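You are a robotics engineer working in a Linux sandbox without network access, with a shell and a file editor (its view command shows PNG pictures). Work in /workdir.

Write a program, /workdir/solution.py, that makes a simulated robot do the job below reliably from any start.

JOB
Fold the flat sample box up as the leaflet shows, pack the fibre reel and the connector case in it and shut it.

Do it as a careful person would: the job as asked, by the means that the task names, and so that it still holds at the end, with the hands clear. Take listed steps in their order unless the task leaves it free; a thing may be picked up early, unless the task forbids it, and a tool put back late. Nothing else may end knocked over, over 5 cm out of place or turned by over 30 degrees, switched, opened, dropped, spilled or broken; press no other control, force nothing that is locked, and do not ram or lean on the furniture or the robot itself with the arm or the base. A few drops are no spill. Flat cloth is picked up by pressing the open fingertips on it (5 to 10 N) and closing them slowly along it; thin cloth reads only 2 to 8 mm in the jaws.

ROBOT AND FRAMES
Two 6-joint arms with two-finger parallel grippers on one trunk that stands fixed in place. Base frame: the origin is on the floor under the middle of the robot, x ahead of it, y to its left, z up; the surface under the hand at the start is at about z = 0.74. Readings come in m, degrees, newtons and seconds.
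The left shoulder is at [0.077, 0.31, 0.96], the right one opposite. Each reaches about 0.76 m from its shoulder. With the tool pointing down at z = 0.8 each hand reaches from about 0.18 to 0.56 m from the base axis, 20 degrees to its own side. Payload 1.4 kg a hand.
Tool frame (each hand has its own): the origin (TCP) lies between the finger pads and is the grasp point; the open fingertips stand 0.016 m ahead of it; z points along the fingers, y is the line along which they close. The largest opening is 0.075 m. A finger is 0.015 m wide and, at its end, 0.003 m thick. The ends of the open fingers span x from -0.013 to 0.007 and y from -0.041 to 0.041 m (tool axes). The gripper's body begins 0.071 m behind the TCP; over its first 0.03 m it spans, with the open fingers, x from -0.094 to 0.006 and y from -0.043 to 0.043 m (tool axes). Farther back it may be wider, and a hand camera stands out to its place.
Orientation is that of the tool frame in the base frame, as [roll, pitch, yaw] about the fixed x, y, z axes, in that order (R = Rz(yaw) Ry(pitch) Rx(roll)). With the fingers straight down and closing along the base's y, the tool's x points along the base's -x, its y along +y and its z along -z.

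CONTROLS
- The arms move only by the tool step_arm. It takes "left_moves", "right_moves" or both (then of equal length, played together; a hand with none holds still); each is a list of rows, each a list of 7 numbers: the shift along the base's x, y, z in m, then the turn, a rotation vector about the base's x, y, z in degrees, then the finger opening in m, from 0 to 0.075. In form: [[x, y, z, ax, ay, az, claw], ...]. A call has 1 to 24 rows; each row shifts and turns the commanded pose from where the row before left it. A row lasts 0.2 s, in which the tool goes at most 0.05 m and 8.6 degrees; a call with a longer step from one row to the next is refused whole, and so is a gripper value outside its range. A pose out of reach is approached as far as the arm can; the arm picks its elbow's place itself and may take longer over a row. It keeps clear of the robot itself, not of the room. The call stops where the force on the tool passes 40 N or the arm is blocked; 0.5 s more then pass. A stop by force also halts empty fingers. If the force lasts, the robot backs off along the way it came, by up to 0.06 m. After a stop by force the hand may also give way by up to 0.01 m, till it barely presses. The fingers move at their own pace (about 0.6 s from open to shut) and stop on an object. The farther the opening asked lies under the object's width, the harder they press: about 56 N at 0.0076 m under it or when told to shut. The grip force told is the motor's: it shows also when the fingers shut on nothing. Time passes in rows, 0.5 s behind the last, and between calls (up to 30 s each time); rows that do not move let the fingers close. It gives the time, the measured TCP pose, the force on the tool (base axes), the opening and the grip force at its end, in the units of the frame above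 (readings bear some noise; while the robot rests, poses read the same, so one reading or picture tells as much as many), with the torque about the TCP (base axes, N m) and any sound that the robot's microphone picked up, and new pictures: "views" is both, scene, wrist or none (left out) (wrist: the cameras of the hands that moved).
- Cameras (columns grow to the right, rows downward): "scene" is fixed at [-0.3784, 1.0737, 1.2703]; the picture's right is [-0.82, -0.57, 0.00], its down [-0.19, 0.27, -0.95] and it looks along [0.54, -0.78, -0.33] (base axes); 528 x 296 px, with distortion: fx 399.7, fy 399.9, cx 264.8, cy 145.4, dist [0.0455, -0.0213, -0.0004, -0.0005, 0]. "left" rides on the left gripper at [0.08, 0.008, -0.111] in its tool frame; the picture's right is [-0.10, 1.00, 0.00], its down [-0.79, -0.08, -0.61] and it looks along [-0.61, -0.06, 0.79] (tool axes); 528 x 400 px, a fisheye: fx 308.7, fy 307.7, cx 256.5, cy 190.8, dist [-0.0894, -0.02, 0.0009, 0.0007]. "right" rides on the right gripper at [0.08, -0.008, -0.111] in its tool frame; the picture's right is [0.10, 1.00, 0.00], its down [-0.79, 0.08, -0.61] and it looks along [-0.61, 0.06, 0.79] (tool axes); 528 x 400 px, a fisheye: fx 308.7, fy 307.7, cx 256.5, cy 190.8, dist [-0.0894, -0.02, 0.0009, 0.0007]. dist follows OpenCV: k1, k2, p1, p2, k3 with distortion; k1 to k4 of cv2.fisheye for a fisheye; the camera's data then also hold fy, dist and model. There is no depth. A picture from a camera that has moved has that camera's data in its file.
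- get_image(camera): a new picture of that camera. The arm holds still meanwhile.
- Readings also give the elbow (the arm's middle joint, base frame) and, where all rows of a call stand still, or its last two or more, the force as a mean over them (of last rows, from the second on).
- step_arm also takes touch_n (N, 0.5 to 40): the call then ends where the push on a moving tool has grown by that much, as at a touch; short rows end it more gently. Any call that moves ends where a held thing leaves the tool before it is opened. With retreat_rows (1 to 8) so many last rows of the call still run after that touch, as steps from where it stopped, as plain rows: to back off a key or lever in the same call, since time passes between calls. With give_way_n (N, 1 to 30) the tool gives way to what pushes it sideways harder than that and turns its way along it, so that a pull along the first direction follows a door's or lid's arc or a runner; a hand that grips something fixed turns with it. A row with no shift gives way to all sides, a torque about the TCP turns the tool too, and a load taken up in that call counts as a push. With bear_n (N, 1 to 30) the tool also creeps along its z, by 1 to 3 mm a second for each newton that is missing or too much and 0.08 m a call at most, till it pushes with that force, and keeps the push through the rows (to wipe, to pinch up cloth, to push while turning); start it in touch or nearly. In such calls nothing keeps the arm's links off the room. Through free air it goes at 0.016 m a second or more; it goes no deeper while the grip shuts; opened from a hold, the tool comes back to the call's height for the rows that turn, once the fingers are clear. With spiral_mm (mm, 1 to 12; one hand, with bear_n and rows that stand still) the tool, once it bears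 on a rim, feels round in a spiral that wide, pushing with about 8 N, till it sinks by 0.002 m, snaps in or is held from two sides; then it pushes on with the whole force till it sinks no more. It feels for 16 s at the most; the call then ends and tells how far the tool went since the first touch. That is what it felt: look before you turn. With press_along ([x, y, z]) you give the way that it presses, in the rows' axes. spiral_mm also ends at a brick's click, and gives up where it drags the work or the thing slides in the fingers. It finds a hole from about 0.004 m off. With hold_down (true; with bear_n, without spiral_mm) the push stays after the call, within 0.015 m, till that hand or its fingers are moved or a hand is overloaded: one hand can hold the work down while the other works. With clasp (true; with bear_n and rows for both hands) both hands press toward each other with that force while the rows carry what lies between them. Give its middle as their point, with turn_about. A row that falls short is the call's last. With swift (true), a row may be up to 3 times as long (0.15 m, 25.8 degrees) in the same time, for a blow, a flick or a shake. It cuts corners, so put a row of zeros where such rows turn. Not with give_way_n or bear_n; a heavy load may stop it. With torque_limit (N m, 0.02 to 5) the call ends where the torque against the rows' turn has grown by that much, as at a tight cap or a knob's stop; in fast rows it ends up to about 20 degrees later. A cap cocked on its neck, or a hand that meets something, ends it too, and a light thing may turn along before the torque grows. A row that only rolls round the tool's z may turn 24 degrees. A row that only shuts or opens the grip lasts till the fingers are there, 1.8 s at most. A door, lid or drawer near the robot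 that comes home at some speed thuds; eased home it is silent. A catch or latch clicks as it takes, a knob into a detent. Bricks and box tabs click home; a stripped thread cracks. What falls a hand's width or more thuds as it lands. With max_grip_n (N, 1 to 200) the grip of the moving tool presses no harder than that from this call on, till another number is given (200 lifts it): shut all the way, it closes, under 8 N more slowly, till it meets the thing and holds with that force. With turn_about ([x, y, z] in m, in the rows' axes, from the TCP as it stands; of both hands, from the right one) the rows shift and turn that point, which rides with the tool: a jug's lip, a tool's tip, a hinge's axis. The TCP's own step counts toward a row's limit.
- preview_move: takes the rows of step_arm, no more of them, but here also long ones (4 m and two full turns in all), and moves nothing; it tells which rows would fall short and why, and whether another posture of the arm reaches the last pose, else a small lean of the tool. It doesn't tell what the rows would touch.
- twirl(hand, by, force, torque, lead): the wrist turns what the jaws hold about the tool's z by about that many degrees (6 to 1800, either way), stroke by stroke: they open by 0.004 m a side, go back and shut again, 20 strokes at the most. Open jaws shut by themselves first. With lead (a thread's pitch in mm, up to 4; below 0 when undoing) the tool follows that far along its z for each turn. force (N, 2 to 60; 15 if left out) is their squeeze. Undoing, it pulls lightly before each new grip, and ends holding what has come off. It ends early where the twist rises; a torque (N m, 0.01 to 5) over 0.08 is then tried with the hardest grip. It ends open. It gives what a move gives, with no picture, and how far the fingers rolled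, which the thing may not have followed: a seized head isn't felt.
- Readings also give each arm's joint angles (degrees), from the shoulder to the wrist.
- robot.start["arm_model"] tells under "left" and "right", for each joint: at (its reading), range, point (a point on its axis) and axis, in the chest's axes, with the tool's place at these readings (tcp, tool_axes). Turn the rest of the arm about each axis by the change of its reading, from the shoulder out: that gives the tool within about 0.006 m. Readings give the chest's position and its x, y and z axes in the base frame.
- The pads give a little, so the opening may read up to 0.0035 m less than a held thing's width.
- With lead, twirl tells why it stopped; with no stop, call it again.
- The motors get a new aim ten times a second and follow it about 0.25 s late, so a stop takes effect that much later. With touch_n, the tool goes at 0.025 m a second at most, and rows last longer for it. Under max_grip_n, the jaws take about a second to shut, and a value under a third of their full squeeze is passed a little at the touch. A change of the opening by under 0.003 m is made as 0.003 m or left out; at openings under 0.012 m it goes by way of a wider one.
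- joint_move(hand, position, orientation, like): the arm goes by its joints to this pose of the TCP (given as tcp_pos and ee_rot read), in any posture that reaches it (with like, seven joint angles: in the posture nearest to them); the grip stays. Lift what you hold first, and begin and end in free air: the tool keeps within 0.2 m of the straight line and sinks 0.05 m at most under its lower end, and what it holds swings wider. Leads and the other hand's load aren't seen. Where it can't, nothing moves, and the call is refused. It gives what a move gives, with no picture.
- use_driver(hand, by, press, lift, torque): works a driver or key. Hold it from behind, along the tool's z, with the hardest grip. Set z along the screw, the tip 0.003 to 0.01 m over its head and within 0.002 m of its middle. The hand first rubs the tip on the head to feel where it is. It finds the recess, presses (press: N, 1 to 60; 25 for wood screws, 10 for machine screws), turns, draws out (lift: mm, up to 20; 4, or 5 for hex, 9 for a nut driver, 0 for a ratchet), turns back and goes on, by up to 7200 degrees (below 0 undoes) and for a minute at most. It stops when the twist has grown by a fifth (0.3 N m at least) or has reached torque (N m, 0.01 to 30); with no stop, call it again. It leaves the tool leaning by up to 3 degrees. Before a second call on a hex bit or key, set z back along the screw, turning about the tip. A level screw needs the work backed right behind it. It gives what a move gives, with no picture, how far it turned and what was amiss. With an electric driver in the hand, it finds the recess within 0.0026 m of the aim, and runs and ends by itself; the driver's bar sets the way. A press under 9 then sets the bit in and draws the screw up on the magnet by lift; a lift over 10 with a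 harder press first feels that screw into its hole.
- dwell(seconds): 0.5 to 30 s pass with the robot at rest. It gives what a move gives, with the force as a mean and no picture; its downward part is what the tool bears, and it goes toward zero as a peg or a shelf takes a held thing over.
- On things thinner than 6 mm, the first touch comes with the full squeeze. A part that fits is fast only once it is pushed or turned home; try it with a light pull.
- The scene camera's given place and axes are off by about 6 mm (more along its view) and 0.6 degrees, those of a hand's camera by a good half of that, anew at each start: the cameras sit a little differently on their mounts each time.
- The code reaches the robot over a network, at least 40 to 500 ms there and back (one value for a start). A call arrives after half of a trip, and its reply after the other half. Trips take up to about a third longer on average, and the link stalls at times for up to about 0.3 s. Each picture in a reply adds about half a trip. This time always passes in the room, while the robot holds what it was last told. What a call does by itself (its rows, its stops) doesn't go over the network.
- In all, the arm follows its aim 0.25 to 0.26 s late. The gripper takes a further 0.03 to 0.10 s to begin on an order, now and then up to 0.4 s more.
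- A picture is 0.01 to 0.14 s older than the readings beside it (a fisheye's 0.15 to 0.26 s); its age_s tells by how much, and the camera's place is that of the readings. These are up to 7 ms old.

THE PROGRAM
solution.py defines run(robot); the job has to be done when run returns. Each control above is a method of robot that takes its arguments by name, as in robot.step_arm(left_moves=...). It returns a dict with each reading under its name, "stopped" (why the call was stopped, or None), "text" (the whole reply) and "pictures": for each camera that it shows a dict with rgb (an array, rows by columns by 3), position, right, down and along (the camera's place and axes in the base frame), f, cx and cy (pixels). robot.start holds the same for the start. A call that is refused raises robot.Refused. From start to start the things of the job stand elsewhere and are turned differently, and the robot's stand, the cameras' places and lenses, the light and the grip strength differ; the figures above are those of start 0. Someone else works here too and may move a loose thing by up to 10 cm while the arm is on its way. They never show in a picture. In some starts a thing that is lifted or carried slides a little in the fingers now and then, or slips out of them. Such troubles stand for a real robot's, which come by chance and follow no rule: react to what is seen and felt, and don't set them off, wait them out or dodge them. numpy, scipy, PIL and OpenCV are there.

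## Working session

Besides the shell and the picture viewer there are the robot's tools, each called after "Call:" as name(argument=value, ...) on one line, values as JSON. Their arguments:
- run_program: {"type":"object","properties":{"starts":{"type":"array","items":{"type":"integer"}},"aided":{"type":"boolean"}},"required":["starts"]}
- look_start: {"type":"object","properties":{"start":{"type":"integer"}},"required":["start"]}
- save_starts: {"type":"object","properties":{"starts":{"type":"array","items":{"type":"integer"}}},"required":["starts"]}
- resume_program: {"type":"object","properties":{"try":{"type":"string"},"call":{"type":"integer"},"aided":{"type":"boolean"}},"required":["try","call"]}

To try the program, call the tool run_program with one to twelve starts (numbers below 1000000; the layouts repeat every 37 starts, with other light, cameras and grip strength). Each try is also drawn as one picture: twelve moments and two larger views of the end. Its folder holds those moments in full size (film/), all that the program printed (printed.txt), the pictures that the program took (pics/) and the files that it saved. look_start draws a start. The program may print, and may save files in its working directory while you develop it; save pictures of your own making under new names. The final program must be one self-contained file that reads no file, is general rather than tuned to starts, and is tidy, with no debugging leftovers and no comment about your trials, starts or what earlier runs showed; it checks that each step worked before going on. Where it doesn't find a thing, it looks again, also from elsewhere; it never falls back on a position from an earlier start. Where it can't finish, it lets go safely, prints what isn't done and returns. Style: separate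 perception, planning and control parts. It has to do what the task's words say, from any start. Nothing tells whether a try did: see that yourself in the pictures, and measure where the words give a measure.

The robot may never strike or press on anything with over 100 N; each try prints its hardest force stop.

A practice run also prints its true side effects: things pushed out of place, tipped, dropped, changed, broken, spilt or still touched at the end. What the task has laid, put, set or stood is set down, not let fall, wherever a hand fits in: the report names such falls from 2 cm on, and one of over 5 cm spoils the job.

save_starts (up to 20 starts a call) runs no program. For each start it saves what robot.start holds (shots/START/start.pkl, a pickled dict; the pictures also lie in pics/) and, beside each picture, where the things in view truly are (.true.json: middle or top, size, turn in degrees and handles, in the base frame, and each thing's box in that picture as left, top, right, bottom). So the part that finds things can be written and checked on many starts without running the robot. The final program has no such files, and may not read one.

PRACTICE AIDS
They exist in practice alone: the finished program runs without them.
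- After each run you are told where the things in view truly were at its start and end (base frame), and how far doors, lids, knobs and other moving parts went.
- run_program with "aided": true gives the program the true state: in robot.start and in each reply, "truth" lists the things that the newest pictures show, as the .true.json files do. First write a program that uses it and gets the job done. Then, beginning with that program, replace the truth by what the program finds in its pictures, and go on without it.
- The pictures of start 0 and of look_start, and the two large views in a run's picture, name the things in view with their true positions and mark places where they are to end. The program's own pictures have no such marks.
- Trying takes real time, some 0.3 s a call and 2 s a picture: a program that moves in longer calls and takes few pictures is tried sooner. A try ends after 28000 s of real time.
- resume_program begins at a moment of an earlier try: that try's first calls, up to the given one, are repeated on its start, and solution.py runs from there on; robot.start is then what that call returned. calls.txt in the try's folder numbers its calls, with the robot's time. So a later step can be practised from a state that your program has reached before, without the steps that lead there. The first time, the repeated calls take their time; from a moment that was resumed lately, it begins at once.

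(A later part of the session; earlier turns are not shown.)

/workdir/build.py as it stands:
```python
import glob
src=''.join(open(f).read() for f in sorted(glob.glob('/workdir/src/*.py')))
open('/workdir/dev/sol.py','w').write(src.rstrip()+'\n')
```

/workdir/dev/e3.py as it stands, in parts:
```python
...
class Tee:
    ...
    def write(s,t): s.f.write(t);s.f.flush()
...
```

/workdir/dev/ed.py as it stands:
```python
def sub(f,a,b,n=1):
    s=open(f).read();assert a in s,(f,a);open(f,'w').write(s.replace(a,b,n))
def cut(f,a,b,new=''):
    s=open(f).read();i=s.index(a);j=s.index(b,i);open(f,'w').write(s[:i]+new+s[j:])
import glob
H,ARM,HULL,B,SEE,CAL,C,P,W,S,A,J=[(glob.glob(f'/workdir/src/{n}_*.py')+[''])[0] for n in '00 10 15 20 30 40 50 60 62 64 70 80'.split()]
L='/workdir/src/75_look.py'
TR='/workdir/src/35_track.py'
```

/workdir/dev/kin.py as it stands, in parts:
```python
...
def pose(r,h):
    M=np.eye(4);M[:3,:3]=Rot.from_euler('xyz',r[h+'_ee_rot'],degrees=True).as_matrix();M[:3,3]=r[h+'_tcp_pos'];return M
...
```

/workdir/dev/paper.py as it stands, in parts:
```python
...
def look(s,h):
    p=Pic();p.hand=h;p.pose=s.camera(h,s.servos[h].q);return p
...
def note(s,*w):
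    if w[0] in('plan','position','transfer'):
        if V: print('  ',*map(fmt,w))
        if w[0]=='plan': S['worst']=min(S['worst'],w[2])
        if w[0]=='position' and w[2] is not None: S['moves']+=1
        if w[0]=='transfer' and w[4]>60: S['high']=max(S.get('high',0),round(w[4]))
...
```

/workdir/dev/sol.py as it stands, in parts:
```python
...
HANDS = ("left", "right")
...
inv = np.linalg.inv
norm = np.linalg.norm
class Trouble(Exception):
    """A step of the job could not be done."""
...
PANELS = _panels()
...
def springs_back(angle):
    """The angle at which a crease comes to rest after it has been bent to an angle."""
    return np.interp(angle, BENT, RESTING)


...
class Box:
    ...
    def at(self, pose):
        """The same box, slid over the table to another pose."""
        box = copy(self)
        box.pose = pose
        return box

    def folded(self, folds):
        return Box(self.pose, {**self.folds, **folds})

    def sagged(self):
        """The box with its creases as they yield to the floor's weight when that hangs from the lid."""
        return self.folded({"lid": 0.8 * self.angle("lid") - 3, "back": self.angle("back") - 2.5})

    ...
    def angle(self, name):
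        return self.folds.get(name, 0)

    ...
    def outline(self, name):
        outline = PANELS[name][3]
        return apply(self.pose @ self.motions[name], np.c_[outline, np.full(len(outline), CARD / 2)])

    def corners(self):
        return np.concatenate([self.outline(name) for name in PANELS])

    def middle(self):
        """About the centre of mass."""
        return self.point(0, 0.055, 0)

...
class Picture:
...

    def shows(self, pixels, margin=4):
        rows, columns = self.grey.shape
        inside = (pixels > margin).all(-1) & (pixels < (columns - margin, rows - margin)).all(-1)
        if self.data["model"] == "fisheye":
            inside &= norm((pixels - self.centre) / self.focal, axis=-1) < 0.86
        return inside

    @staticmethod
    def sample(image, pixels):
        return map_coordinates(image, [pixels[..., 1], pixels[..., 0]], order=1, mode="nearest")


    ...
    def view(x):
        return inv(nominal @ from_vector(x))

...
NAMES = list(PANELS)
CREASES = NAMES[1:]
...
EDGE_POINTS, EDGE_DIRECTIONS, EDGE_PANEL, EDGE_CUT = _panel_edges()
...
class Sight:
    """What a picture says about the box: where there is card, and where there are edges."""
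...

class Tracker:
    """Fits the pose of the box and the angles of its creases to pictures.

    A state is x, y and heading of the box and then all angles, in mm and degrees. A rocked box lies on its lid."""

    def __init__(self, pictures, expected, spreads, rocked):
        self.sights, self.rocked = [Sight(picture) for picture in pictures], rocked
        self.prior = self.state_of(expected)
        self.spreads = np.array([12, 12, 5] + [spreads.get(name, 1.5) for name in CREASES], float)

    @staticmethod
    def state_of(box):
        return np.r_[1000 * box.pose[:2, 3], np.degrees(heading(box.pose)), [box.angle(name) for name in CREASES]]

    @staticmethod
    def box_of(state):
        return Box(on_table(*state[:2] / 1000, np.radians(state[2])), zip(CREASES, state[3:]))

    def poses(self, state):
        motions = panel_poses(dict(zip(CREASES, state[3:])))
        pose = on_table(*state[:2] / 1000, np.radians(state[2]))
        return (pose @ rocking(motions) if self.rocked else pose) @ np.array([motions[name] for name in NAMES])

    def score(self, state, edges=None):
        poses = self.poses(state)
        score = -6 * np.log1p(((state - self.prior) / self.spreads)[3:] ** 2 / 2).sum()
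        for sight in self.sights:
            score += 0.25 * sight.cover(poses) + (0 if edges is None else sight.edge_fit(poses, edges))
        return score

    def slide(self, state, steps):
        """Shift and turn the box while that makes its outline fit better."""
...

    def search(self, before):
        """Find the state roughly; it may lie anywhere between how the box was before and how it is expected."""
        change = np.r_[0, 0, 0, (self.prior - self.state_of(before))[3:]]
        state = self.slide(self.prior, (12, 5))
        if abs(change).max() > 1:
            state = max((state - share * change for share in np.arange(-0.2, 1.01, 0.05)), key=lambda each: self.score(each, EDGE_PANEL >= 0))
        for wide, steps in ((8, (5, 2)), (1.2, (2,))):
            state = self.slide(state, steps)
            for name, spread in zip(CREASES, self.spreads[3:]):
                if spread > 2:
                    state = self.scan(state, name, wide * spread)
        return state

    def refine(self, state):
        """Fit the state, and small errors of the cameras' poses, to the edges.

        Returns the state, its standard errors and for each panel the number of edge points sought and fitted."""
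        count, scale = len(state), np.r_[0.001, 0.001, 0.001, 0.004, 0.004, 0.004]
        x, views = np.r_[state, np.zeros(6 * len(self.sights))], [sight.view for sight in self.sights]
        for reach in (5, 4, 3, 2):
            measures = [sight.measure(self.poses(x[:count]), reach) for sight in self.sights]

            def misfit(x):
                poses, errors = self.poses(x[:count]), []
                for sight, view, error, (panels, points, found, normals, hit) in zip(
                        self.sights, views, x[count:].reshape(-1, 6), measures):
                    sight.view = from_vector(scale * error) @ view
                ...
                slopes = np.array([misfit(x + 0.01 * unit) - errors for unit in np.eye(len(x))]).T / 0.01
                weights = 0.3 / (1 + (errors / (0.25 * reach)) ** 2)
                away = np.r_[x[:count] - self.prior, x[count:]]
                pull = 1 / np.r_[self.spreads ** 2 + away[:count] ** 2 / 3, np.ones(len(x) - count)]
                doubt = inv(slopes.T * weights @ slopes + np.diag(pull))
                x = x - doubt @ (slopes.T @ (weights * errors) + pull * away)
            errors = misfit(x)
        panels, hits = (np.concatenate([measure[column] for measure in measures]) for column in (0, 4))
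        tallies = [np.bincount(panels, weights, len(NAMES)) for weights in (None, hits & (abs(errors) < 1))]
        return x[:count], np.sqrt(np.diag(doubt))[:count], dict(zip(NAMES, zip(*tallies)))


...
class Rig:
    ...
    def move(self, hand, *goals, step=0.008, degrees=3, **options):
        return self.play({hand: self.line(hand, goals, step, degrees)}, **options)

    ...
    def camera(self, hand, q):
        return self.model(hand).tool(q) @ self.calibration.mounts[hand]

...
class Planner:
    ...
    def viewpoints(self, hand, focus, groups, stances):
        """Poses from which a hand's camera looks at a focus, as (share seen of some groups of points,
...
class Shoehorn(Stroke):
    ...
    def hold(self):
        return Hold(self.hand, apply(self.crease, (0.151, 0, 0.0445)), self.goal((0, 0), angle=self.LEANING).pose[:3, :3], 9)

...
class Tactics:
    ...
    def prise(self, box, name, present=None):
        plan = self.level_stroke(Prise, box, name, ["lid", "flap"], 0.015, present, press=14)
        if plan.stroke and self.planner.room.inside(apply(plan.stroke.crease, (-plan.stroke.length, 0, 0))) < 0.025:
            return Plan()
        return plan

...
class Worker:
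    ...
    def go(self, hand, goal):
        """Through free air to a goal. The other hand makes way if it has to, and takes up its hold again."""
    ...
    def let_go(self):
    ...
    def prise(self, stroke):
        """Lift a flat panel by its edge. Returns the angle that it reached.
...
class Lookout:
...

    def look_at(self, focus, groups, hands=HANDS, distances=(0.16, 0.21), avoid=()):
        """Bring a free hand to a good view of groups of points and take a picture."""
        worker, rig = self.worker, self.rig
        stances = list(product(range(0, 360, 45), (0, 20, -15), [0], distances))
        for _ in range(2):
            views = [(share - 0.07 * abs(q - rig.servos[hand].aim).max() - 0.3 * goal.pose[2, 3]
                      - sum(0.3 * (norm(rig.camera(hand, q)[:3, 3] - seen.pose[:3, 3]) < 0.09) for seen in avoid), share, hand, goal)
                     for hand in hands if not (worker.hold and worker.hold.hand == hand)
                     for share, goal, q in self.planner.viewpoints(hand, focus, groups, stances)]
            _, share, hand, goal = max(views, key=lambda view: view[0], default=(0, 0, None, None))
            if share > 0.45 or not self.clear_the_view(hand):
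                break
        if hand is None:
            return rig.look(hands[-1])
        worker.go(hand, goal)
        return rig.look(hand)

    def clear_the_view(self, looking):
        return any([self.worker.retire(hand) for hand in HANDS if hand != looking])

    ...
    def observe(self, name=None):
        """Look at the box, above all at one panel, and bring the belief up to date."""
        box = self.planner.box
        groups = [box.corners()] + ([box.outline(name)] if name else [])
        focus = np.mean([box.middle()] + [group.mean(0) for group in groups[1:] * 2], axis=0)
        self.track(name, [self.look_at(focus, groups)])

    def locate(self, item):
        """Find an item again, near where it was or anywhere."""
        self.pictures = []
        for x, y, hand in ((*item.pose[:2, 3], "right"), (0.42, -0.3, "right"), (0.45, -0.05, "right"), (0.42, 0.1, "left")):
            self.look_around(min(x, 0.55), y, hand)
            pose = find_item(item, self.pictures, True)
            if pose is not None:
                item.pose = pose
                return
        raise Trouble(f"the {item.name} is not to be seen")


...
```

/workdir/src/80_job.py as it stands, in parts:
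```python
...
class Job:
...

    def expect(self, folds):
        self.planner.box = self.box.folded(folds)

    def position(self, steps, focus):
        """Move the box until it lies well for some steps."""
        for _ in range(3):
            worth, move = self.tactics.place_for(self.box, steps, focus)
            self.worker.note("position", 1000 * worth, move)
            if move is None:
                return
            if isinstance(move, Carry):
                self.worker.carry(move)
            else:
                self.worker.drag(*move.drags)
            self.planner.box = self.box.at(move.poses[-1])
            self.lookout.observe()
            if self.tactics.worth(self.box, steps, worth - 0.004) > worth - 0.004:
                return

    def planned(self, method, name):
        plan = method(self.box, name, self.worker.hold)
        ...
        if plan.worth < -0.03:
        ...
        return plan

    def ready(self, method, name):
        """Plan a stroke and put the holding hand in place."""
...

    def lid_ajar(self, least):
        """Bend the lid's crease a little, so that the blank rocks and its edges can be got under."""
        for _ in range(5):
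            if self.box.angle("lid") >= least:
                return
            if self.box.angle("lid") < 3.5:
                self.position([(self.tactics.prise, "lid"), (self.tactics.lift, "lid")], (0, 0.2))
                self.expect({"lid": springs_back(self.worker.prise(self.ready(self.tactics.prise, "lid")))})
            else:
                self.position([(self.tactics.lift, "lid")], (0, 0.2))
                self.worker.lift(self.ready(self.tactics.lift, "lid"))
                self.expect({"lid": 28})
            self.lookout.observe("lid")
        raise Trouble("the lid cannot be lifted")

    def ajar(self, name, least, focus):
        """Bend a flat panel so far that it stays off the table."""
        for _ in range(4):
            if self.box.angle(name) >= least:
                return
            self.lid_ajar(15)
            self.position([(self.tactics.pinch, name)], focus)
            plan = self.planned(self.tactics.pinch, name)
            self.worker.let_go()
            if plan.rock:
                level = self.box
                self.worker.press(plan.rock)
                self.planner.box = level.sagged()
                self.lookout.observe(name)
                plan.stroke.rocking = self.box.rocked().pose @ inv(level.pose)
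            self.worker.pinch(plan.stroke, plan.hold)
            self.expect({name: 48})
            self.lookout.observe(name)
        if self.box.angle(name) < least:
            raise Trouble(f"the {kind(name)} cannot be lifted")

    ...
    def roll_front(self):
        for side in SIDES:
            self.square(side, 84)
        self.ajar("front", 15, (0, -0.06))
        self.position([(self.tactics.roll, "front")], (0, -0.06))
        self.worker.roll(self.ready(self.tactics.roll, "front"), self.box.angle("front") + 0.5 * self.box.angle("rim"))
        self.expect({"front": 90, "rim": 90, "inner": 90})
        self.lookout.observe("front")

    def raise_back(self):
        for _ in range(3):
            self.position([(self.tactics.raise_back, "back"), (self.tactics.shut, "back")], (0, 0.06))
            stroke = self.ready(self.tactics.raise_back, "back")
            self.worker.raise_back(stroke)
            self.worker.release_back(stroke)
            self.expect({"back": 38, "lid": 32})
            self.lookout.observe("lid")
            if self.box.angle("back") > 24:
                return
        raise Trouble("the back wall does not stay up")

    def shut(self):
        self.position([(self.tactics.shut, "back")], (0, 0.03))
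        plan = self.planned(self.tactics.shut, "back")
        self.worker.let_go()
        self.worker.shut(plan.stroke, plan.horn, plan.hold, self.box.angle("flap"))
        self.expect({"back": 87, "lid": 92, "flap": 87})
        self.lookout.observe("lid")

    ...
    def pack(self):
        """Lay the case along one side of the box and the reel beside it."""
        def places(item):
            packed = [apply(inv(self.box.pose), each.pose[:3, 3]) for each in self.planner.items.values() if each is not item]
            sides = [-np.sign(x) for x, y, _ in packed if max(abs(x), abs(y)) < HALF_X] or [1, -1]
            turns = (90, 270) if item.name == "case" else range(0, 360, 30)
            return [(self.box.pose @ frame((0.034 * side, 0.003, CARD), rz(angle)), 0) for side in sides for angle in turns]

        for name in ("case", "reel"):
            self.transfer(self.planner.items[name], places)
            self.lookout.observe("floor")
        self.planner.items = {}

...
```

```bash
cd /workdir; cat src/50_ctl.py; cat dev/h.py | head -120; cat dev/dj.py | head -50
```

```text
# ---------------------------------------------------------------------------
# Control
# ---------------------------------------------------------------------------

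def read_pose(reading, hand):
    rotation = Rotation.from_euler("xyz", reading[hand + "_ee_rot"], degrees=True).as_matrix()
    return frame(reading[hand + "_tcp_pos"], rotation)


class Goal:
    """A tool pose with the finger opening and the force that the tool is to exert there.

    The force is given in base axes; it acts at the point `at` of the tool frame.
    `box` is how the box will be by then, where the move itself shifts it.
    """

    def __init__(self, pose, width=None, force=(0, 0, 0), at=(0, 0, TIP), box=None):
        self.pose, self.width, self.box = pose, width, box
        self.force, self.at = np.asarray(force, float), at
        self.wrench = np.concatenate([self.force, cross(pose[:3, :3] @ at, self.force)])

    def plus(self, force):
        return Goal(self.pose, self.width, self.force + force, self.at, self.box)


class Servo:
    """One soft arm. Its command leads the aim by what friction and the wanted force take."""

    def __init__(self, hand, reading):
        self.hand = hand
        self.command = read_pose(reading, hand)
        self.width = reading[hand + "_width"]
        self.wrench = np.zeros(6)
        self.band = np.radians([[0, -0.1, -0.25, 0, 0, 0], [0] * 6]).T
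        self.doubt = np.tile(np.diag(np.radians([0.25, 0.12]) ** 2), (6, 1, 1))
        self.drag = np.zeros(6)
        self.play = np.zeros(6)
        self.aim = self.learnt_at = inverse(hand, self.command)
        self.update(reading)

    def update(self, reading):
        q = np.radians(np.delete(reading[self.hand + "_joint angles"], 2))
        finer = inverse(self.hand, read_pose(reading, self.hand))
        if finer is not None and abs(finer - q).max() < 0.004:
            q = (q + finer) / 2
        commanded = inverse(self.hand, self.command)
        if commanded is not None:
            self.strain = commanded - q
            self.play = GEAR_PLAY * np.tanh(2 * np.degrees(self.strain))
        self.q = q - self.play

    def row(self, q, width, wrench):
        """The row that aims the joints at q."""
        half = friction_band(q) + GEAR_PLAY + self.band[:, 1]
        self.drag = np.clip(self.drag + 10 * (q - self.aim) / half, -1, 1)
        self.aim, self.width, self.wrench = q, width, wrench
        lead = self.band[:, 0] + self.drag * half
        motors = q + lead + strain_for(self.hand, q, wrench)[0]
        target = forward(self.hand, np.clip(motors, *(JOINT_RANGES + (0.01, -0.01)).T))
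        shift = target[:3, 3] - self.command[:3, 3]
        swing = np.degrees(rotation_vector(target @ inv(self.command)))
        self.command = target
        return np.r_[shift, swing, width]

    def learn(self):
        """After a move through free air: what the dragged joints miss is missing in their lead.
        A Kalman filter keeps the middle and the extra width of each joint's friction band."""
        change = min(norm((self.aim - self.learnt_at)[1:4]), 0.5) / np.sin(self.aim[2] - 0.2) ** 2
        self.doubt[:, 0, 0] += (np.array([0.003, 0.008, 0.01, 0.006, 0.003, 0.003]) * change) ** 2 + 0.0005 ** 2
        self.learnt_at = self.aim
        for j in np.flatnonzero(abs(self.drag) > 0.99):
            sides = np.array([1, np.sign(self.drag[j])])
            gain = self.doubt[j] @ sides / (sides @ self.doubt[j] @ sides + np.radians(0.22) ** 2)
            self.band[j] += gain * np.clip(self.aim[j] - self.q[j], -0.025, 0.025)
            self.doubt[j] -= np.outer(gain, sides @ self.doubt[j])


class Rig:
    """Both arms, driven by true tool poses in the base frame."""

    def __init__(self, robot):
        self.robot, self.reading = robot, robot.start
        self.servos = {hand: Servo(hand, robot.start) for hand in HANDS}
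        self.calibration = Calibration()
        self.clicks = 0
        self.first_pictures = {name: Picture(data) for name, data in robot.start["pictures"].items()}
        for hand in HANDS:
            picture = self.first_pictures[hand]
            picture.hand, picture.joints = hand, self.servos[hand].q
            self.calibration.mounts[hand] = find_camera_mount([picture], inv(read_pose(robot.start, hand)) @ picture.told)

    def model(self, hand):
        return self.calibration.models[hand]

    def tool(self, hand):
        """Where the tool is."""
        return self.model(hand).tool(self.servos[hand].q)

    def aim(self, hand):
        """Where the tool was last sent."""
        return self.model(hand).tool(self.servos[hand].aim)

    def width(self, hand):
        return self.reading[hand + "_width"]

    def joints(self, hand, pose):
        q = self.model(hand).joints(pose)
        if joint_room(q) < 0:
            raise Trouble(f"the {hand} hand cannot reach {pose[:3, 3].round(3)}")
        return q

    def play(self, tracks, **options):
        """Play lists of (joint angles, opening, wrench), one list a hand, side by side."""
        count = max(len(track) for track in tracks.values())
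        rows = {hand: [] for hand in tracks}
        for i in range(count):
            steps = {hand: self.servos[hand].row(*track[min(i, len(track) - 1)])
                     for hand, track in tracks.items()}
            parts = int(max(max(norm(s[:3]) / 0.048, norm(s[3:6]) / 8.3) for s in steps.values())) + 1
            for hand, step in steps.items():
                rows[hand] += [[float(v) for v in (*step[:6] / parts, step[6])]] * parts
        count = len(next(iter(rows.values())))
        calls = -(-count // 24)
        for first in range(0, count, -(-count // calls)):
            last = first + -(-count // calls)
            self.reading = self.robot.step_arm(
                **{hand + "_moves": moves[first:last] for hand, moves in rows.items()}, **options)
            self.clicks += str(self.reading.get("heard")).count("click")
            if self.reading["stopped"]:
                break
        upset = self.reading["stopped"] or "out of reach" in self.reading["text"]
        for hand, servo in self.servos.items():
            if upset and hand in tracks:
                servo.command = read_pose(self.reading, hand)
            servo.update(self.reading)
            if upset and hand in tracks:
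                servo.aim, servo.drag, servo.wrench = servo.q, np.zeros(6), np.zeros(6)
        return not upset

    def line(self, hand, goals, step=0.008, degrees=3):
        """Track through goals on straight lines from the present aim; it eases out and rests."""
        servo = self.servos[hand]
        poses, widths, wrenches, marks = [self.aim(hand)], [servo.width], [servo.wrench], [0.0]
        for goal in goals:
            goal = goal if isinstance(goal, Goal) else Goal(goal)
            marks.append(marks[-1] + max(norm(goal.pose[:3, 3] - poses[-1][:3, 3]) / step,
                                         np.degrees(norm(rotation_vector(goal.pose @ inv(poses[-1])))) / degrees,
                                         norm(goal.wrench[:3] - wrenches[-1][:3]) / 4, 0.3))
            poses.append(goal.pose)
            widths.append(widths[-1] if goal.width is None else goal.width)
            wrenches.append(goal.wrench)
        speeds = np.r_[0.5, np.ones(max(0, int(marks[-1] - 0.5))), 0.6, 0.25]
        track = []
        for at in np.interp(np.cumsum(speeds) * marks[-1] / speeds.sum(), marks, range(len(marks))):
            i = min(int(at), len(marks) - 2)
            t = at - i
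            track.append((self.joints(hand, blend(poses[i], poses[i + 1], t)),
                          widths[i] + t * (widths[i + 1] - widths[i]),
                          wrenches[i] + t * (wrenches[i + 1] - wrenches[i])))
        return track + track[-1:]

    def swing(self, hand, way, width):
        """Track through joint angles, for long ways through free air."""
        way = np.array([self.servos[hand].aim, *way])
        marks = np.cumsum([0, *(np.degrees(abs(np.diff(way, axis=0)) / (4, 3.5, 5, 6, 6, 7.5)).max(1) + 0.01)])
        speeds = np.r_[0.35, 0.7, np.ones(max(0, int(marks[-1] - 1.5))), 0.7, 0.4, 0.15, 0]
        at = marks[-1] * np.cumsum(speeds) / speeds.sum()
        joints = np.array([np.interp(at, marks, angles) for angles in way.T]).T
        return [(q, width, np.zeros(6)) for q in joints]

    def move(self, hand, *goals, step=0.008, degrees=3, **options):
        return self.play({hand: self.line(hand, goals, step, degrees)}, **options)

    def grip(self, hand, width, rows=4, **options):
        servo = self.servos[hand]
        return self.play({hand: [(servo.aim, width, servo.wrench)] * rows}, **options)

    def grasp(self, hand, force):
        """Shut the fingers with a force; returns the opening at which they stop."""
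        self.grip(hand, 0.0, rows=7, max_grip_n=force)
        return self.width(hand)

    def settle(self, hand, tolerance=0.002, tries=2):
        """In free air, nudge the joints that lie farthest off until the fingertips are where they were sent."""
        servo = self.servos[hand]
        servo.learn()
        for _ in range(tries):
            error = servo.aim - servo.q
            motion = jacobian(hand, servo.q)
            misses = (motion[:3] + np.cross(motion[3:].T, TIP * self.tool(hand)[:3, 2]).T) * error
            if norm(misses.sum(1)) < tolerance:
                break
            choices = np.array(list(product((0, 1), repeat=6)))
            scatter = (norm(motion[:3], axis=0) * np.radians(0.15)) ** 2
            left = norm((1 - choices) @ misses.T, axis=1) ** 2 + choices @ scatter
            chosen = choices[left.argmin()] > 0
            if not chosen.any():
                break
            same = chosen & (servo.drag * np.sign(error) > 0.99)
            servo.band[same, 0] += 0.4 * error[same]
            servo.drag = np.where(chosen, np.sign(error), 0.6 * servo.drag)
            self.grip(hand, servo.width, rows=2)
            servo.learn()

    def hull(self, hand):
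        return self.model(hand).hull(self.servos[hand].q, self.width(hand))

    def camera(self, hand, q):
        return self.model(hand).tool(q) @ self.calibration.mounts[hand]

    def look(self, hand):
        """A new picture from a hand's camera, placed by the calibration."""
        picture = Picture(self.robot.get_image(camera=hand)["pictures"][hand])
        picture.hand, picture.joints = hand, self.servos[hand].q
        picture.pose = self.camera(hand, picture.joints)
        picture.hide(self.hull(other(hand)))
        return picture


import sys,os,glob,pickle,time,traceback
import numpy as np
import sol
from sol import *
np.set_printoptions(suppress=True,linewidth=200,precision=4)
SHORT={'left side':'sL','right side':'sR','left front ear':'feL','right front ear':'feR','left back ear':'beL','right back ear':'beR','front wall':'fr','wall top':'rim','inner wall':'in','back wall':'bk','lid':'lid','lid flap':'flap','left lid wing':'wL','right lid wing':'wR'}
class Spy:
    def __init__(s,robot): s.r=robot;s.start=robot.start;s.Refused=robot.Refused;s.n=0;s.log=[];s.last=robot.start;s.truth={};s.note(robot.start)
    def note(s,r):
        s.fresh={t['name']:t for t in r.get('truth',[])};s.truth.update(s.fresh)
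    nbad=0
    def bad(s,r):
        print('  !!',s.n,r.get('stopped'),[l[:5]+l[58:220] for l in r['text'].split('\n') if 'out of reach' in l]);s.nbad+=1
        if s.nbad>s.maxbad: raise SystemExit('too many')
    maxbad=6
    def __getattr__(s,name):
        def call(**kw):
            r=getattr(s.r,name)(**kw);s.n+=1;s.note(r)
            if 'left_tcp_pos' in r and name!='preview_move': s.last=r
            rig=getattr(s,'__dict__').get('rig')
            s.log.append((s.n,name,kw,{k:v for k,v in r.items() if k!='pictures' or True},{h:(v.aim.copy(),v.q.copy(),rig.model(h).errors.copy(),v.play.copy()) for h,v in rig.servos.items()} if rig else None))
            if r.get('stopped') or ('out of reach' in r.get('text','') and name!='preview_move'): s.bad(r)
            for k in r:
                if 'sound' in k or 'heard' in k: print('  ~~',s.n,k,r[k])
            if 'click' in r.get('text',''): print('  ~~click',s.n)
            return r
        return call
SPY=None
def st(label=''):
    T=SPY.fresh;o=[f"{SHORT[n[16:]]}={t['now']:.0f}" for n,t in sorted(T.items()) if n[16:] in SHORT and abs(t['now'])>.6]
    b=T.get('flat sample box')
    print(f'[{SPY.n}] {label}:',' '.join(o),'|',(b['centre'],b['yaw'],b['tilt']) if b else '',flush=True)
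def truebox():
    import common;return common.boxpose(SPY.fresh if 'flat sample box' in SPY.fresh else SPY.truth)
def ck(obj,label):
    rig=obj if isinstance(obj,Rig) else obj.rig
    r=rig.robot;rig.robot=None
    pickle.dump((SPY.n,SPY.last['time_s'],SPY.last['left_tcp_pos'],SPY.last['right_tcp_pos'],obj,SPY.truth),open(f'ck_{label}.pkl','wb'));rig.robot=r
    print(f'CK {label} call {SPY.n}',flush=True)
def begin(robot):
    global SPY
    SPY=Spy(robot)
    if robot.start['time_s']==0: return SPY,None,None
    for f in sorted(glob.glob('/workdir/runs/*/ck_*.pkl'),reverse=True):
        try: n,t,l,r,obj,T=pickle.load(open(f,'rb'))
        except Exception: continue
        if 'left_tcp_pos' in robot.start and abs(t-robot.start['time_s'])<3 and np.allclose(l,robot.start['left_tcp_pos'],atol=3e-3) and np.allclose(r,robot.start['right_tcp_pos'],atol=3e-3):
            SPY.n=n;SPY.truth={**T,**SPY.truth};rig=obj if isinstance(obj,Rig) else obj.rig;rig.robot=SPY;SPY.rig=rig
            print('resumed',f[14:]);return SPY,obj,os.path.basename(f)[3:-4]
    raise SystemExit("no checkpoint %s"%[robot.start.get(k) for k in("time_s","left_tcp_pos","right_tcp_pos")])
def finish(): pickle.dump(SPY.log,open('log.pkl','wb'))
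def snap(*cams):
    for c in cams or('scene',): SPY.get_image(camera=c)
"""dev job: truth-based observation, logging, checkpoints"""
from h import *
import h as H, sol
TN={'front':'front wall','rim':'wall top','inner':'inner wall','back':'back wall','lid':'lid','flap':'lid flap'}
for s,w in((-1,'left'),(1,'right')):
    TN['side',s]=w+' side';TN['front ear',s]=w+' front ear';TN['back ear',s]=w+' back ear';TN['wing',s]=w+' lid wing'
def tfolds(): return {k:H.SPY.truth['flat sample box '+v]['now'] for k,v in TN.items() if 'flat sample box '+v in H.SPY.truth}
def tpose():
    T=H.SPY.truth;b=T['flat sample box'];F=H.SPY.fresh;num=0j
    for n,ax in(('front wall',-1),('back wall',1),('left side',1j),('right side',-1j)):
        t=F.get('flat sample box '+n)
        if t:
            d=np.array(t['pivot'])-b['centre'];num+=complex(d[0],d[1])/(ax*1j)+.12*complex(*t['axis'][:2])/ax
    t=F.get('flat sample box lid')
    if t and b['tilt']>1: return on_table(*t['pivot'][:2],np.angle(num))@frame((0,-LID_Y,0))
    return on_table(*b['centre'][:2],np.angle(num))
def titem(n):
    t=H.SPY.truth[{'reel':'fibre reel','case':'connector case'}[n]];return frame((*t['centre'][:2],t['foot_top_z'][0]),rz(t['yaw']))
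def fmt(x):
    if isinstance(x,(float,np.floating)): return f'{x:.0f}'
    if isinstance(x,np.ndarray) and abs(x).max()>1.5: return str(x.round(1))
    if isinstance(x,Stroke): return f'{type(x).__name__}:{x.hand[0]}({x.camera},{x.tilt},{x.lean})@{x.crease[:2,3].round(2)}'
    if isinstance(x,Hold): return f'{type(x).__name__}:{x.hand[0]}@{x.spot[:2].round(2)}z{x.rotation[:2,2].round(1)}'
    if isinstance(x,Slide): return f'Slide:{[d.hand[0] for d in x.drags]}->{x.poses[-1][:2,3].round(2)},{np.degrees(heading(x.poses[-1])):.0f}'
    if isinstance(x,Carry): return f'Carry:{x.hand[0]}->{x.poses[-1][:2,3].round(2)},{np.degrees(heading(x.poses[-1])):.0f}'
    return str(x)
WATCH=[]
SNAP={}
def note(self,*w):
    if w[0] in SNAP: snap(*SNAP[w[0]]);state(w[0])
    f=tfolds();e='='+'+'.join(f'{f[n]:.0f}' for n in WATCH) if w[0] in('prise','sweep','tuck','roll','close','lift','pinch','drive','under','propped') else ''
    print(*(map(fmt,w[1:]) if e else ['\n'+w[0],*map(fmt,w[1:])]),end=e+' | ',sep=',' if e else ' ',flush=True)
Worker.note=note;Worker.busy=None
def watch(*n): WATCH[:]=n
def state(l=''):
    f=tfolds();B=tpose();print(f'\n[{H.SPY.n}] {l}',*[f"{SHORT[TN[k]]}={v:.0f}" for k,v in f.items() if abs(v)>.6],B[:2,3].round(3),f'{np.degrees(heading(B)):.1f}','tilt',H.SPY.truth['flat sample box']['tilt'],end=' ',flush=True)
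class TrueJob(Job):
    pics=True
    def observe(s,name=None,rocked=False):
        if s.pics: snap()
        s.planner.box=Box(s.off@tpose(),tfolds());state('obs')
        for n,i in s.planner.items.items(): i.pose=s.off@titem(n)
def calib(rig):
    P={k:Picture(v) for k,v in rig.robot.start['pictures'].items()};cal=rig.calibration
    tr=lambda h,T:rig.play({h:rig.swing(h,[rig.joints(h,T)],OPEN)})
    for h in HANDS: cal.mounts[h]=find_camera_mount([P[h]],inv(read_pose(rig.reading,h))@P[h].told)
    b,sc=search_blank(list(P.values()));cal.new_place(b);tr('right',rest_pose('right'))
    for h,s in(('left',1),('right',-1)):
        for (x,y,z),c,l,r in [((.36,.10,.93),150,-10,0),((.36,.06,.85),110,0,0),((.33,-.04,.83),170,10,20),((.40,.0,.85),80,-10,-15),((.30,.1,.82),120,20,-20)]:
            T=frame((x,y*s+.03,z),stance(c*s,l,r*s))
```

```bash
cd /workdir; ls runs/086_start1 | head -40; grep -l -i -r "someone" runs/*/*.txt 2>/dev/null | head; grep -h "^moved" runs/08*/full.txt | cut -c1-12 | sort | uniq -c; cat src/40_cal.py; sed -n 179,240p src/30_see.py
```

```text
calls.txt
ck_0.pkl
ck_1.pkl
ck_10.pkl
ck_11.pkl
ck_12.pkl
ck_13.pkl
ck_14.pkl
ck_15.pkl
ck_2.pkl
ck_3.pkl
ck_4.pkl
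ck_5.pkl
ck_6.pkl
ck_7.pkl
ck_8.pkl
ck_9.pkl
film
film.png
full.txt
log.pkl
obs.pkl
pics
printed.txt
solution.py
      1 moved 0 | 
      8 moved 1 | 
      4 moved 2 | 
      2 moved 3 | 
      5 moved 4 | 
      5 moved 5 | 
      2 moved 6 | 
      2 moved 7 | 
# ---------------------------------------------------------------------------
# Calibration: the blank is the target from which both arms learn their errors
# ---------------------------------------------------------------------------

class Calibration:
    """Sightings of the blank by the hand cameras, and the arm errors that explain them."""

    def __init__(self):
        self.models = {hand: ArmModel(hand) for hand in HANDS}
        self.mounts = {}
        self.places = []
        self.sightings = []

    def new_place(self, pose):
        """The blank has been moved to about this pose."""
        self.places.append(np.r_[pose[:2, 3], heading(pose)])

    def place(self):
        return on_table(*self.places[-1])

    def add(self, hand, q, camera_in_blank, weight):
        self.sightings.append((hand, q, len(self.places) - 1, inv(camera_in_blank), weight))

    def solve(self):
        """Fit the errors of both arms and all places of the blank; returns the worst misfit."""
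        def unpack(x):
            models = {hand: ArmModel(hand, x[12 * i:12 * i + 12]) for i, hand in enumerate(HANDS)}
            return models, x[24:].reshape(-1, 3)

        def misfit(x):
            models, places = unpack(x)
            blanks = [inv(on_table(*place)) for place in places]
            errors = [weight @ to_vector(blanks[k] @ models[hand].tool(q) @ self.mounts[hand] @ view)
                      for hand, q, k, view, weight in self.sightings]
            return np.concatenate(errors + [x[:24] / np.tile(ArmModel.SPREAD, 2), (x - start)[24:]])

        start = np.concatenate([self.models[hand].errors for hand in HANDS] + self.places)
        fit = least_squares(misfit, start, loss="soft_l1", f_scale=2, x_scale=0.002, max_nfev=15)
        self.models, places = unpack(fit.x)
        self.places = list(places)
        return abs(fit.fun[:6 * len(self.sightings)]).max()


def plan_view(pictures, mask, middle, span, cell, height):
    """Votes on a square grid over the table: 1 where a mask is set, -1 where anything else is in sight.
    Returns the votes and the place of the first cell."""
    steps = np.arange(-span, span, cell)
    grid = np.stack(np.meshgrid(middle[0] + steps, middle[1] + steps, [height], indexing="ij"), -1)[:, :, 0]
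    votes, views = np.zeros((2, *grid.shape[:2]), np.float32)
    for picture in pictures:
        pixels = picture.pixels(grid)
        seen = picture.shows(pixels) * (1 - picture.sample(picture.hidden.astype(np.float32), pixels))
        seen /= norm(grid - picture.pose[:3, 3], axis=-1) ** 2
        votes += seen * (2 * picture.sample(getattr(picture, mask).astype(np.float32), pixels) - 1)
        views += seen
    return votes / (views + 0.1), grid[0, 0, :2]


def match_shape(view, cell, outline, yaws, rim, ignored=None):
    """The pose in which an outline fits a plan view best, and how well (0 to 1)."""
    votes, first = view
    half, best = int((norm(outline, axis=1).max() + rim) / cell) + 1, (None, -1)

    def filled(points, yaw):
        corners = (points @ turn(UP, yaw)[:2, :2].T / cell + half)[:, ::-1]
        return cv2.fillPoly(np.zeros((2 * half + 1,) * 2, np.uint8), [np.round(16 * corners).astype(np.int32)], 1, shift=4)

    for yaw in yaws:
        shape = filled(outline, yaw)
        around = cv2.dilate(shape, cv2.getStructuringElement(cv2.MORPH_ELLIPSE, (2 * int(rim / cell) + 1,) * 2)) - shape
        if ignored is not None:
            shape -= filled(ignored, yaw)
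        template = np.float32(shape / shape.sum() - around / around.sum()) / 2
        score = cv2.matchTemplate(votes, template, cv2.TM_CCORR)
        index = np.unravel_index(score.argmax(), score.shape)
        if score[index] > best[1]:
            best = on_table(*(first + cell * (np.array(index) + half)), yaw), score[index]
    return best


def search_blank(pictures, near=None):
    """Rough pose of the flat blank, anywhere or near a guess, and how well it fits (0 to 1)."""
    if near is None:
        middle, span, yaws = (0.45, 0.15), 0.68, np.radians(np.arange(0, 360, 3))
    else:
        middle, span, yaws = near[:2, 3], 0.41, heading(near) + np.radians(np.arange(-12, 13, 1.5))
    return match_shape(plan_view(pictures, "card", middle, span, 0.004, TABLE_Z + CARD), 0.004, BLANK_RING[:, :2], yaws, 0.035)


def find_item(item, pictures, anywhere=False):
    """Pose of an item by the colour of its top, near where it was or anywhere; None if it is not seen."""
    if item.name == "reel":
        angles = np.radians(np.arange(0, 360, 10))
        mask, outline, label, yaws = "yellow", 0.0255 * np.c_[np.cos(angles), np.sin(angles)], None, [0]
    else:
        outline = item.size[:2] / 2 * np.array([(1, 1), (-1, 1), (-1, -1), (1, -1)])
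        mask, label, yaws = "blue", 0.68 * outline, np.radians(np.arange(0, 180, 6))
    top = item.pose[2, 3] + item.size[2] - 0.002
    middle, span = ((0.45, -0.1), 0.55) if anywhere else (item.pose[:2, 3], 0.19)
    pose, _ = match_shape(plan_view(pictures, mask, middle, span, 0.003, top), 0.003, outline, yaws, 0.018, label)
    yaws = heading(pose) + np.radians(np.arange(-6, 7, 1.5) if len(yaws) > 1 else yaws)
    pose, score = match_shape(plan_view(pictures, mask, pose[:2, 3], 0.068, 0.001, top), 0.001, outline, yaws, 0.008, label)
    return frame((0, 0, item.pose[2, 3] - TABLE_Z)) @ pose if score > 0.5 else None
```

```bash
cd /workdir; grep -h "^sight" runs/086_start*/full.txt | awk '{printf "%s%s/%s ", substr($2,1,1),$3,$4} NR%12==0{print ""}'; cp -r src old/bk/src_$(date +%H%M); cat > /tmp/e.py <<'EOF'
import sys;sys.path.insert(0,'dev')
from ed import *
cut(TR,"class Tracker:","    @staticmethod\n    def state_of",'''class Tracker:
    """Fits the pose of the box and the angles of its creases to pictures, after a move that should have
    turned the box `before` into the `expected` one by working on some creases.

    A state is x, y and heading of the box and then all angles, in mm and degrees. A rocked box lies on its lid."""

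    def __init__(self, before, expected, worked, rocked):
        self.sights, self.rocked = [], rocked
        self.prior = self.state_of(expected)
        self.change = np.r_[0, 0, 0, (self.prior - self.state_of(before))[3:]]
        spreads = {name: 3 if abs(expected.angle(name)) > 4 else 1.5 for name in CREASES}
        for name in worked:
            change, parent = abs(expected.angle(name) - before.angle(name)), PANELS[name][0]
            for each in CREASES:
                if PANELS[each][0] == name or each == parent and abs(expected.angle(each)) > 4:
                    spreads[each] = max(spreads[each], min(change, 10))
            spreads[name] = max(spreads[name], np.clip(change, 6, 15))
        self.spreads = np.array([12, 12, 5, *spreads.values()], float)

''')
cut(TR,"    def search(self, before):","        for wide, steps",'''    def roam(self):
        """Take the box to have been pushed away from where it was expected."""
        shifts = np.pad(list(product(range(-120, 121, 30), range(-120, 121, 30), (0, -15, 15, -30, 30))), ((0, 0), (0, len(CREASES))))
        likely = sorted(self.prior + shifts, key=self.score)[-4:]
        self.prior = max((self.slide(state, (12, 5)) for state in likely), key=self.score)

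    def search(self):
        """Find the state roughly; it may lie anywhere between how the box was before and how it is expected."""
        state = self.slide(self.prior, (12, 5))
        if abs(self.change).max() > 1:
            state = max((state - share * self.change for share in np.arange(-0.2, 1.01, 0.05)),
                        key=lambda each: self.score(each, EDGE_PANEL >= 0))
''')
sub(TR,'''        Returns the state, its standard errors and for each panel the number of edge points sought and fitted."""
''','''"""
''')
sub(TR,'''to the edges.

"""''','''to the edges."""''')
sub(TR,"views = np.r_[state, np.zeros(6 * len(self.sights))], [sight.view for sight in self.sights]","views = np.r_[state, np.zeros(6 * len(self.sights))], [inv(sight.picture.pose) for sight in self.sights]")
cut(TR,"        tallies = [np.bincount","\n\n",'''        return Fit(self.box_of(x[:count]), dict(zip(CREASES, np.sqrt(np.diag(doubt))[3:])), panels, hits & (abs(errors) < 1))

    def fit(self, picture):
        """The box as it shows in this and the earlier pictures."""
        self.sights.append(Sight(picture))
        fit = self.refine(self.search())
        if fit.quality() < 0.55:
            prior = self.prior
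            self.roam()
            elsewhere = self.refine(self.search())
            if elsewhere.quality() > fit.quality() + 0.08:
                return elsewhere
            self.prior = prior
        return fit


class Fit:
    """A box found in pictures: the standard errors of its angles, and which of the edge points sought were there."""

    def __init__(self, box, doubts, panels, fitted):
        self.box, self.doubts, self.panels, self.fitted = box, doubts, panels, fitted

    def quality(self, name=None):
        fitted = self.fitted if name is None else self.fitted[self.panels == NAMES.index(name)]
        return fitted.sum() / (len(fitted) + (20 if name is None else 5))''')
sub(TR,"        state = self.slide(self.prior, (12, 5))\n        if abs(self.change)","        for sight in self.sights:\n            sight.view = inv(sight.picture.pose)\n        state = self.slide(self.prior, (12, 5))\n        if abs(self.change)")

cut(L,"    def look_at(","    def clear_the_view",'''    def look_at(self, focus, groups, hands=HANDS, distances=(0.16, 0.21), avoid=(), enough=0.45):
        """Bring a free hand to a good view of groups of points, away from some earlier ones, and take a picture."""
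        worker, rig = self.worker, self.rig
        stances = list(product(range(0, 360, 45), (0, 20, -15), [0], distances))
        for _ in range(2):
            views = [(share - 0.05 * abs(q - rig.servos[hand].aim).max() - 0.3 * goal.pose[2, 3]
                      - sum(2 * max(0, 0.18 - norm(rig.camera(hand, q)[:3, 3] - seen.pose[:3, 3])) for seen in avoid), share, hand, goal)
                     for hand in hands if not (worker.hold and worker.hold.hand == hand)
                     for share, goal, q in self.planner.viewpoints(hand, focus, groups, stances)]
            _, share, hand, goal = max(views, key=lambda view: view[0], default=(0, 0, None, None))
            if share > enough or not self.clear_the_view(hand):
                break
        if hand is None:
            return rig.look(hands[-1])
        worker.go(hand, goal)
        return rig.look(hand)

''')
cut(L,"    def observe(","    def locate",'''    def observe(self, folds=(), name=None, pose=None, rocked=False):
        """Bring the belief about the box up to date after a move that should have given it some folds or a pose.

        One panel, by default the first of the folds, is looked at above all. A doubtful fit gets more views."""
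        planner, before, folds = self.planner, self.planner.box, dict(folds)
        name = name or next(iter(folds), None)
        planner.box = before.at(before.pose if pose is None else pose).folded(folds)
        tracker, pictures = Tracker(before, planner.box, folds, rocked), []
        if not rocked:
            self.worker.let_go()
        for least in (0.72, 0.62, 0.5):
            box = planner.box
            groups = [box.corners()] + ([box.outline(name)] if name else [])
            focus = np.mean([box.middle()] + [group.mean(0) for group in groups[1:] * 2], axis=0)
            pictures.append(self.look_at(focus, groups, avoid=pictures, enough=0.3 if rocked else 0.7))
            fit = tracker.fit(pictures[-1])
            self.worker.note("fit", 100 * fit.quality(), name and 100 * fit.quality(name), fit.doubts.get(name))
            if fit.quality() > 0.4:
                planner.box = fit.box
            sure = name not in folds or len(pictures) > 1 or fit.doubts[name] < 3.5 and fit.quality(name) > 0.5
            if fit.quality() > least and sure:
                return pictures
        if fit.quality() <= 0.4:
            raise Trouble("the box is not to be made out")
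        return pictures

''')
import re
s=open(J).read()
s=s.replace('''    def expect(self, folds):
        self.planner.box = self.box.folded(folds)

''','')
s=s.replace('''            self.planner.box = self.box.at(move.poses[-1])
            self.lookout.observe()
''','''            self.lookout.observe(pose=move.poses[-1])
''')
s=s.replace('''                self.expect({"lid": springs_back(self.worker.prise(self.ready(self.tactics.prise, "lid")))})
''','''                self.lookout.observe({"lid": springs_back(self.worker.prise(self.ready(self.tactics.prise, "lid")))})
''').replace('''                self.expect({"lid": 28})
            self.lookout.observe("lid")
''','''                self.lookout.observe({"lid": 26})
''')
s=s.replace('''                self.planner.box = level.sagged()
                self.lookout.observe(name)
''','''                self.lookout.observe({each: level.sagged().angle(each) for each in ("lid", "back")}, name, rocked=True)
''')
s=s.replace('''            self.expect({name: 48})
            self.lookout.observe(name)
''','''            self.lookout.observe({name: 35 if name == "front" else 48, "lid": lid})
''').replace('''            plan = self.planned(self.tactics.pinch, name)
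''','''            plan, lid = self.planned(self.tactics.pinch, name), self.box.angle("lid")
''')
s=re.sub(r'self\.expect\((\{name: [^\n]*\})\)\n *self\.lookout\.observe\(name\)',r'self.lookout.observe(\1)',s)
s=s.replace('''self.expect({"front": 90, "rim": 90, "inner": 90})
        self.lookout.observe("front")''','''self.lookout.observe({"inner": 100, "rim": 80, "front": 89})''')
s=s.replace('''self.expect({"back": 38, "lid": 32})
            self.lookout.observe("lid")''','''self.lookout.observe({"lid": 32, "back": 38})''')
s=s.replace('''self.expect({"back": 87, "lid": 92, "flap": 87})
        self.lookout.observe("lid")''','''self.lookout.observe({"lid": 93, "back": 88, "flap": 87})''')
s=s.replace('self.lookout.observe("floor")','self.lookout.observe(name="floor")')
assert 'expect(' not in s
open(J,'w').write(s)
EOF
python3 /tmp/e.py; python3 build.py; grep -n "observe" src/80_job.py; cat dev/paper.py
```

```text
l62/5 l75/6 l59/12 l74/20 l57/20 l71/24 r85/84 r82/23 r78/24 r76/56 r72/63 r76/59 
l79/23 l51/16 l76/25 l75/25 l60/38 l50/49 r81/53 r76/50 r66/50 r84/50 r75/53 r72/52 
l71/1 l68/10 l71/17 l65/23 l63/29 l62/32 r63/52 r68/33 r78/34 r63/34 r65/34 r59/34 
l78/0 l84/11 l60/10 l54/16 l76/22 l53/26 r84/26 r74/26 r62/26 r78/26 r78/26 r74/52 
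28:            self.lookout.observe(pose=move.poses[-1])
52:                self.lookout.observe({"lid": springs_back(self.worker.prise(self.ready(self.tactics.prise, "lid")))})
56:                self.lookout.observe({"lid": 26})
71:                self.lookout.observe({each: level.sagged().angle(each) for each in ("lid", "back")}, name, rocked=True)
74:            self.lookout.observe({name: 35 if name == "front" else 48, "lid": lid})
83:            self.lookout.observe({name: (low + high) / 2})
93:            self.lookout.observe({name: 80})
102:            self.lookout.observe({name: (low + high) / 2})
111:        self.lookout.observe({"inner": 100, "rim": 80, "front": 89})
119:            self.lookout.observe({"lid": 32, "back": 38})
129:        self.lookout.observe({"lid": 93, "back": 88, "flap": 87})
204:            self.lookout.observe(name="floor")
"""ideal robot: finds planning failures. usage: paper.py [-v] starts..."""
import sys,os,pickle,time,traceback;sys.path.insert(0,'/workdir/dev')
os.environ['OMP_NUM_THREADS']=os.environ['OPENBLAS_NUM_THREADS']='1'
import numpy as np,sol,common
from sol import *
from dj import fmt
np.set_printoptions(suppress=True,linewidth=200,precision=3)
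V='-v' in sys.argv
def layout(n):
    f=f'/tmp/lay{n}.pkl'
    if not os.path.exists(f):
        st=pickle.load(open(f'/workdir/shots/{n}/start.pkl','rb'));T=common.truth(n)
        P={k:Picture(v) for k,v in st['pictures'].items()}
        edge=find_edge([P['left'],P['right']])[0];leaf=find_leaflet([P['scene']])[0]
        it={}
        for k,w in(('reel','fibre reel'),('case','connector case')):
            if w in T: it[k]=on_table(*T[w]['centre'][:2],np.radians(T[w]['yaw']))
            else: it[k]=find_item(Item(k,on_table(.45,-.2,0)),list(P.values()),True);print(n,'no truth for',k,it[k] is not None)
        box=common.boxpose(T) if 'flat sample box' in T else search_blank(list(P.values()))[0]
        pickle.dump((st,edge,leaf,it,box),open(f,'wb'))
    return pickle.load(open(f,'rb'))
class Bot:
    def __init__(s,st): s.start=st
    def dwell(s,seconds): pass
class Pic:
    pass
LOG=[];S={}
def play(s,tracks,**o):
    S['rows']+=max(map(len,tracks.values()));S['calls']+=1
    pl=S['job'].planner
    n=max(map(len,tracks.values()))
    for i in list(range(0,n,3))+[n-1]:
        for h,t in tracks.items():
            q,w,wr=t[min(i,len(t)-1)];v=s.servos[h];v.aim=v.q=q;v.width=w;v.wrench=wr;v.strain=strain_for(h,q,wr)[0]
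        P={h:pl.parked(h) for h in HANDS}
        g={'arms':gap_between(P['left'].balls,P['right'].balls),'guard':gap_between(P['left'].sent,P['right'].sent)-.012}
        for h in tracks:
            g['leaf']=min(g.get('leaf',1),pl.room.leaflet_gap(P[h].balls));g['body']=min(g.get('body',1),min(gap_to_block(P[h].sent,*b) for b in BODY_BLOCKS)-.01)
            g['item']=min([g.get('item',1)]+[it.gap(P[h].balls)+.003 for it in pl.items.values() if it is not S.get('item')])
        for k,x in g.items():
            if x<0: S['hits'][S['step'],k]=min(S['hits'].get((S['step'],k),0),round(1000*x))
    s.clicks+=1
    return True
Rig.play=play
Rig.width=lambda s,h:max(s.servos[h].width,S['item'].size[1] if S.get('item') and S.get('held') else .003)
Rig.settle=lambda s,*a,**k:None
Servo.learn=lambda s:None
_dn=Job.draw_near
def dn(s,item):
    S['item']=item;S['moves']+=1
    l=Lookout.locate;Lookout.locate=lambda s,i:None
    try: _dn(s,item)
    finally: S['item']=None;Lookout.locate=l
Job.draw_near=dn
def look(s,h):
    p=Pic();p.hand=h;p.pose=s.camera(h,s.servos[h].q);return p
Rig.look=look
Lookout.track=lambda s,*a:None
sol.find_item=lambda item,p,anywhere=False:S['items'][item.name] if anywhere else item.pose
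sol.plan_view=lambda *a:(np.ones((200,200),np.float32),np.array([.15,-.67]))
_tr=Worker.transfer
def tr(s,m):
    S['item']=m.item;S['held']=True
    try: return _tr(s,m)
    finally: S['item']=None;S['held']=False
Worker.transfer=tr
def note(s,*w):
    if w[0] in('plan','position','transfer'):
        if V: print('  ',*map(fmt,w))
        if w[0]=='plan': S['worst']=min(S['worst'],w[2])
        if w[0]=='position' and w[2] is not None: S['moves']+=1
        if w[0]=='transfer' and w[4]>60: S['high']=max(S.get('high',0),round(w[4]))
Worker.note=note
def make(n):
    st,edge,leaf,it,box=layout(n);edge[0,3]=min(edge[0,3],box[0,3]-.13,*[p[0,3]-.05 for p in it.values()]);job=Job(Bot(st));pl=job.planner;pl.room=Room(edge,leaf);pl.box=Box(box)
    S.clear();S.update(job=job,rows=0,calls=0,hits={},items=it,step=0)
    for v in job.rig.servos.values(): v.strain=np.zeros(6)
    for h in HANDS: job.worker.retire(h)
    S['hits']={}
    return job
def one(n,upto=99):
    job=make(n);out=[];c0=time.process_time();b=job.box.pose;r=job.planner.room
    head=f"{n}: {b[0,3]:.2f},{b[1,3]:.2f},{np.degrees(heading(b)):.0f} e{r.edge[0,3]:.2f} L{r.leaflet[0,3]:.2f},{r.leaflet[1,3]:.2f} |"
    for i,(name,f) in enumerate(job.steps()):
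        if i==0: continue
        if i>upto: break
        S.update(step=i,worst=99,moves=0)
        if V: print('==',i,name)
        try: f()
        except Trouble as e:
            out.append(f'FAIL {i} {e}');
            if V: traceback.print_exc(limit=-4)
            break
        except Exception as e: out.append(f'CRASH {i} '+traceback.format_exc(limit=-1)[35:].replace('\n',' ')[:200]);break
        if S['worst']<5 or S['moves']: out.append(f"{i}:{'m'*S['moves']}"+(f"{S['worst']:.0f}" if S['worst']<5 else ''))
    print(head,*out,f"| {S['calls']}c {S['rows']//5}s cpu{time.process_time()-c0:.0f}",*[f'{k[1]}{k[0]}:{v}' for k,v in S['hits'].items()],f"high{S['high']}" if 'high' in S else '',flush=True)
    return job
if __name__=='__main__':
    A=[a for a in sys.argv[1:] if a[0]!='-'];upto=next((int(a[2:]) for a in sys.argv if a[:2]=='-u'),99)
    N=[int(a) for a in A] or range(37)
    if len(N)==1: one(N[0],upto)
    else:
        from multiprocessing import Pool
        Pool(2).starmap(one,[(n,upto) for n in N],1)
def table(job,steps,focus,yaws=None,xs=np.arange(.29,.53,.03),ys=(-.12,-.05,.02,.09,.16,.23),mover=True):
    t=job.tactics;b=job.box
    for yaw in yaws or [np.degrees(heading(b.pose))]:
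        print('yaw',round(yaw),'cols y',ys)
        for x in xs:
            row=[]
            for y in ys:
                p=on_table(x,y,np.radians(yaw))@frame((-focus[0],-focus[1],0));c=b.at(p);r=t.room_for(c)
                row.append(f'r{1000*r:.0f}' if r<.012 else '/'.join(f'{max(-99,1000*m(c,n).worth):.0f}' for m,n in steps)+(f'|{max(-99,1000*t.mover(b,p)[0]):.0f}' if mover else ''))
            print(f'{x:.2f}',*[f'{s:>11}' for s in row])
```

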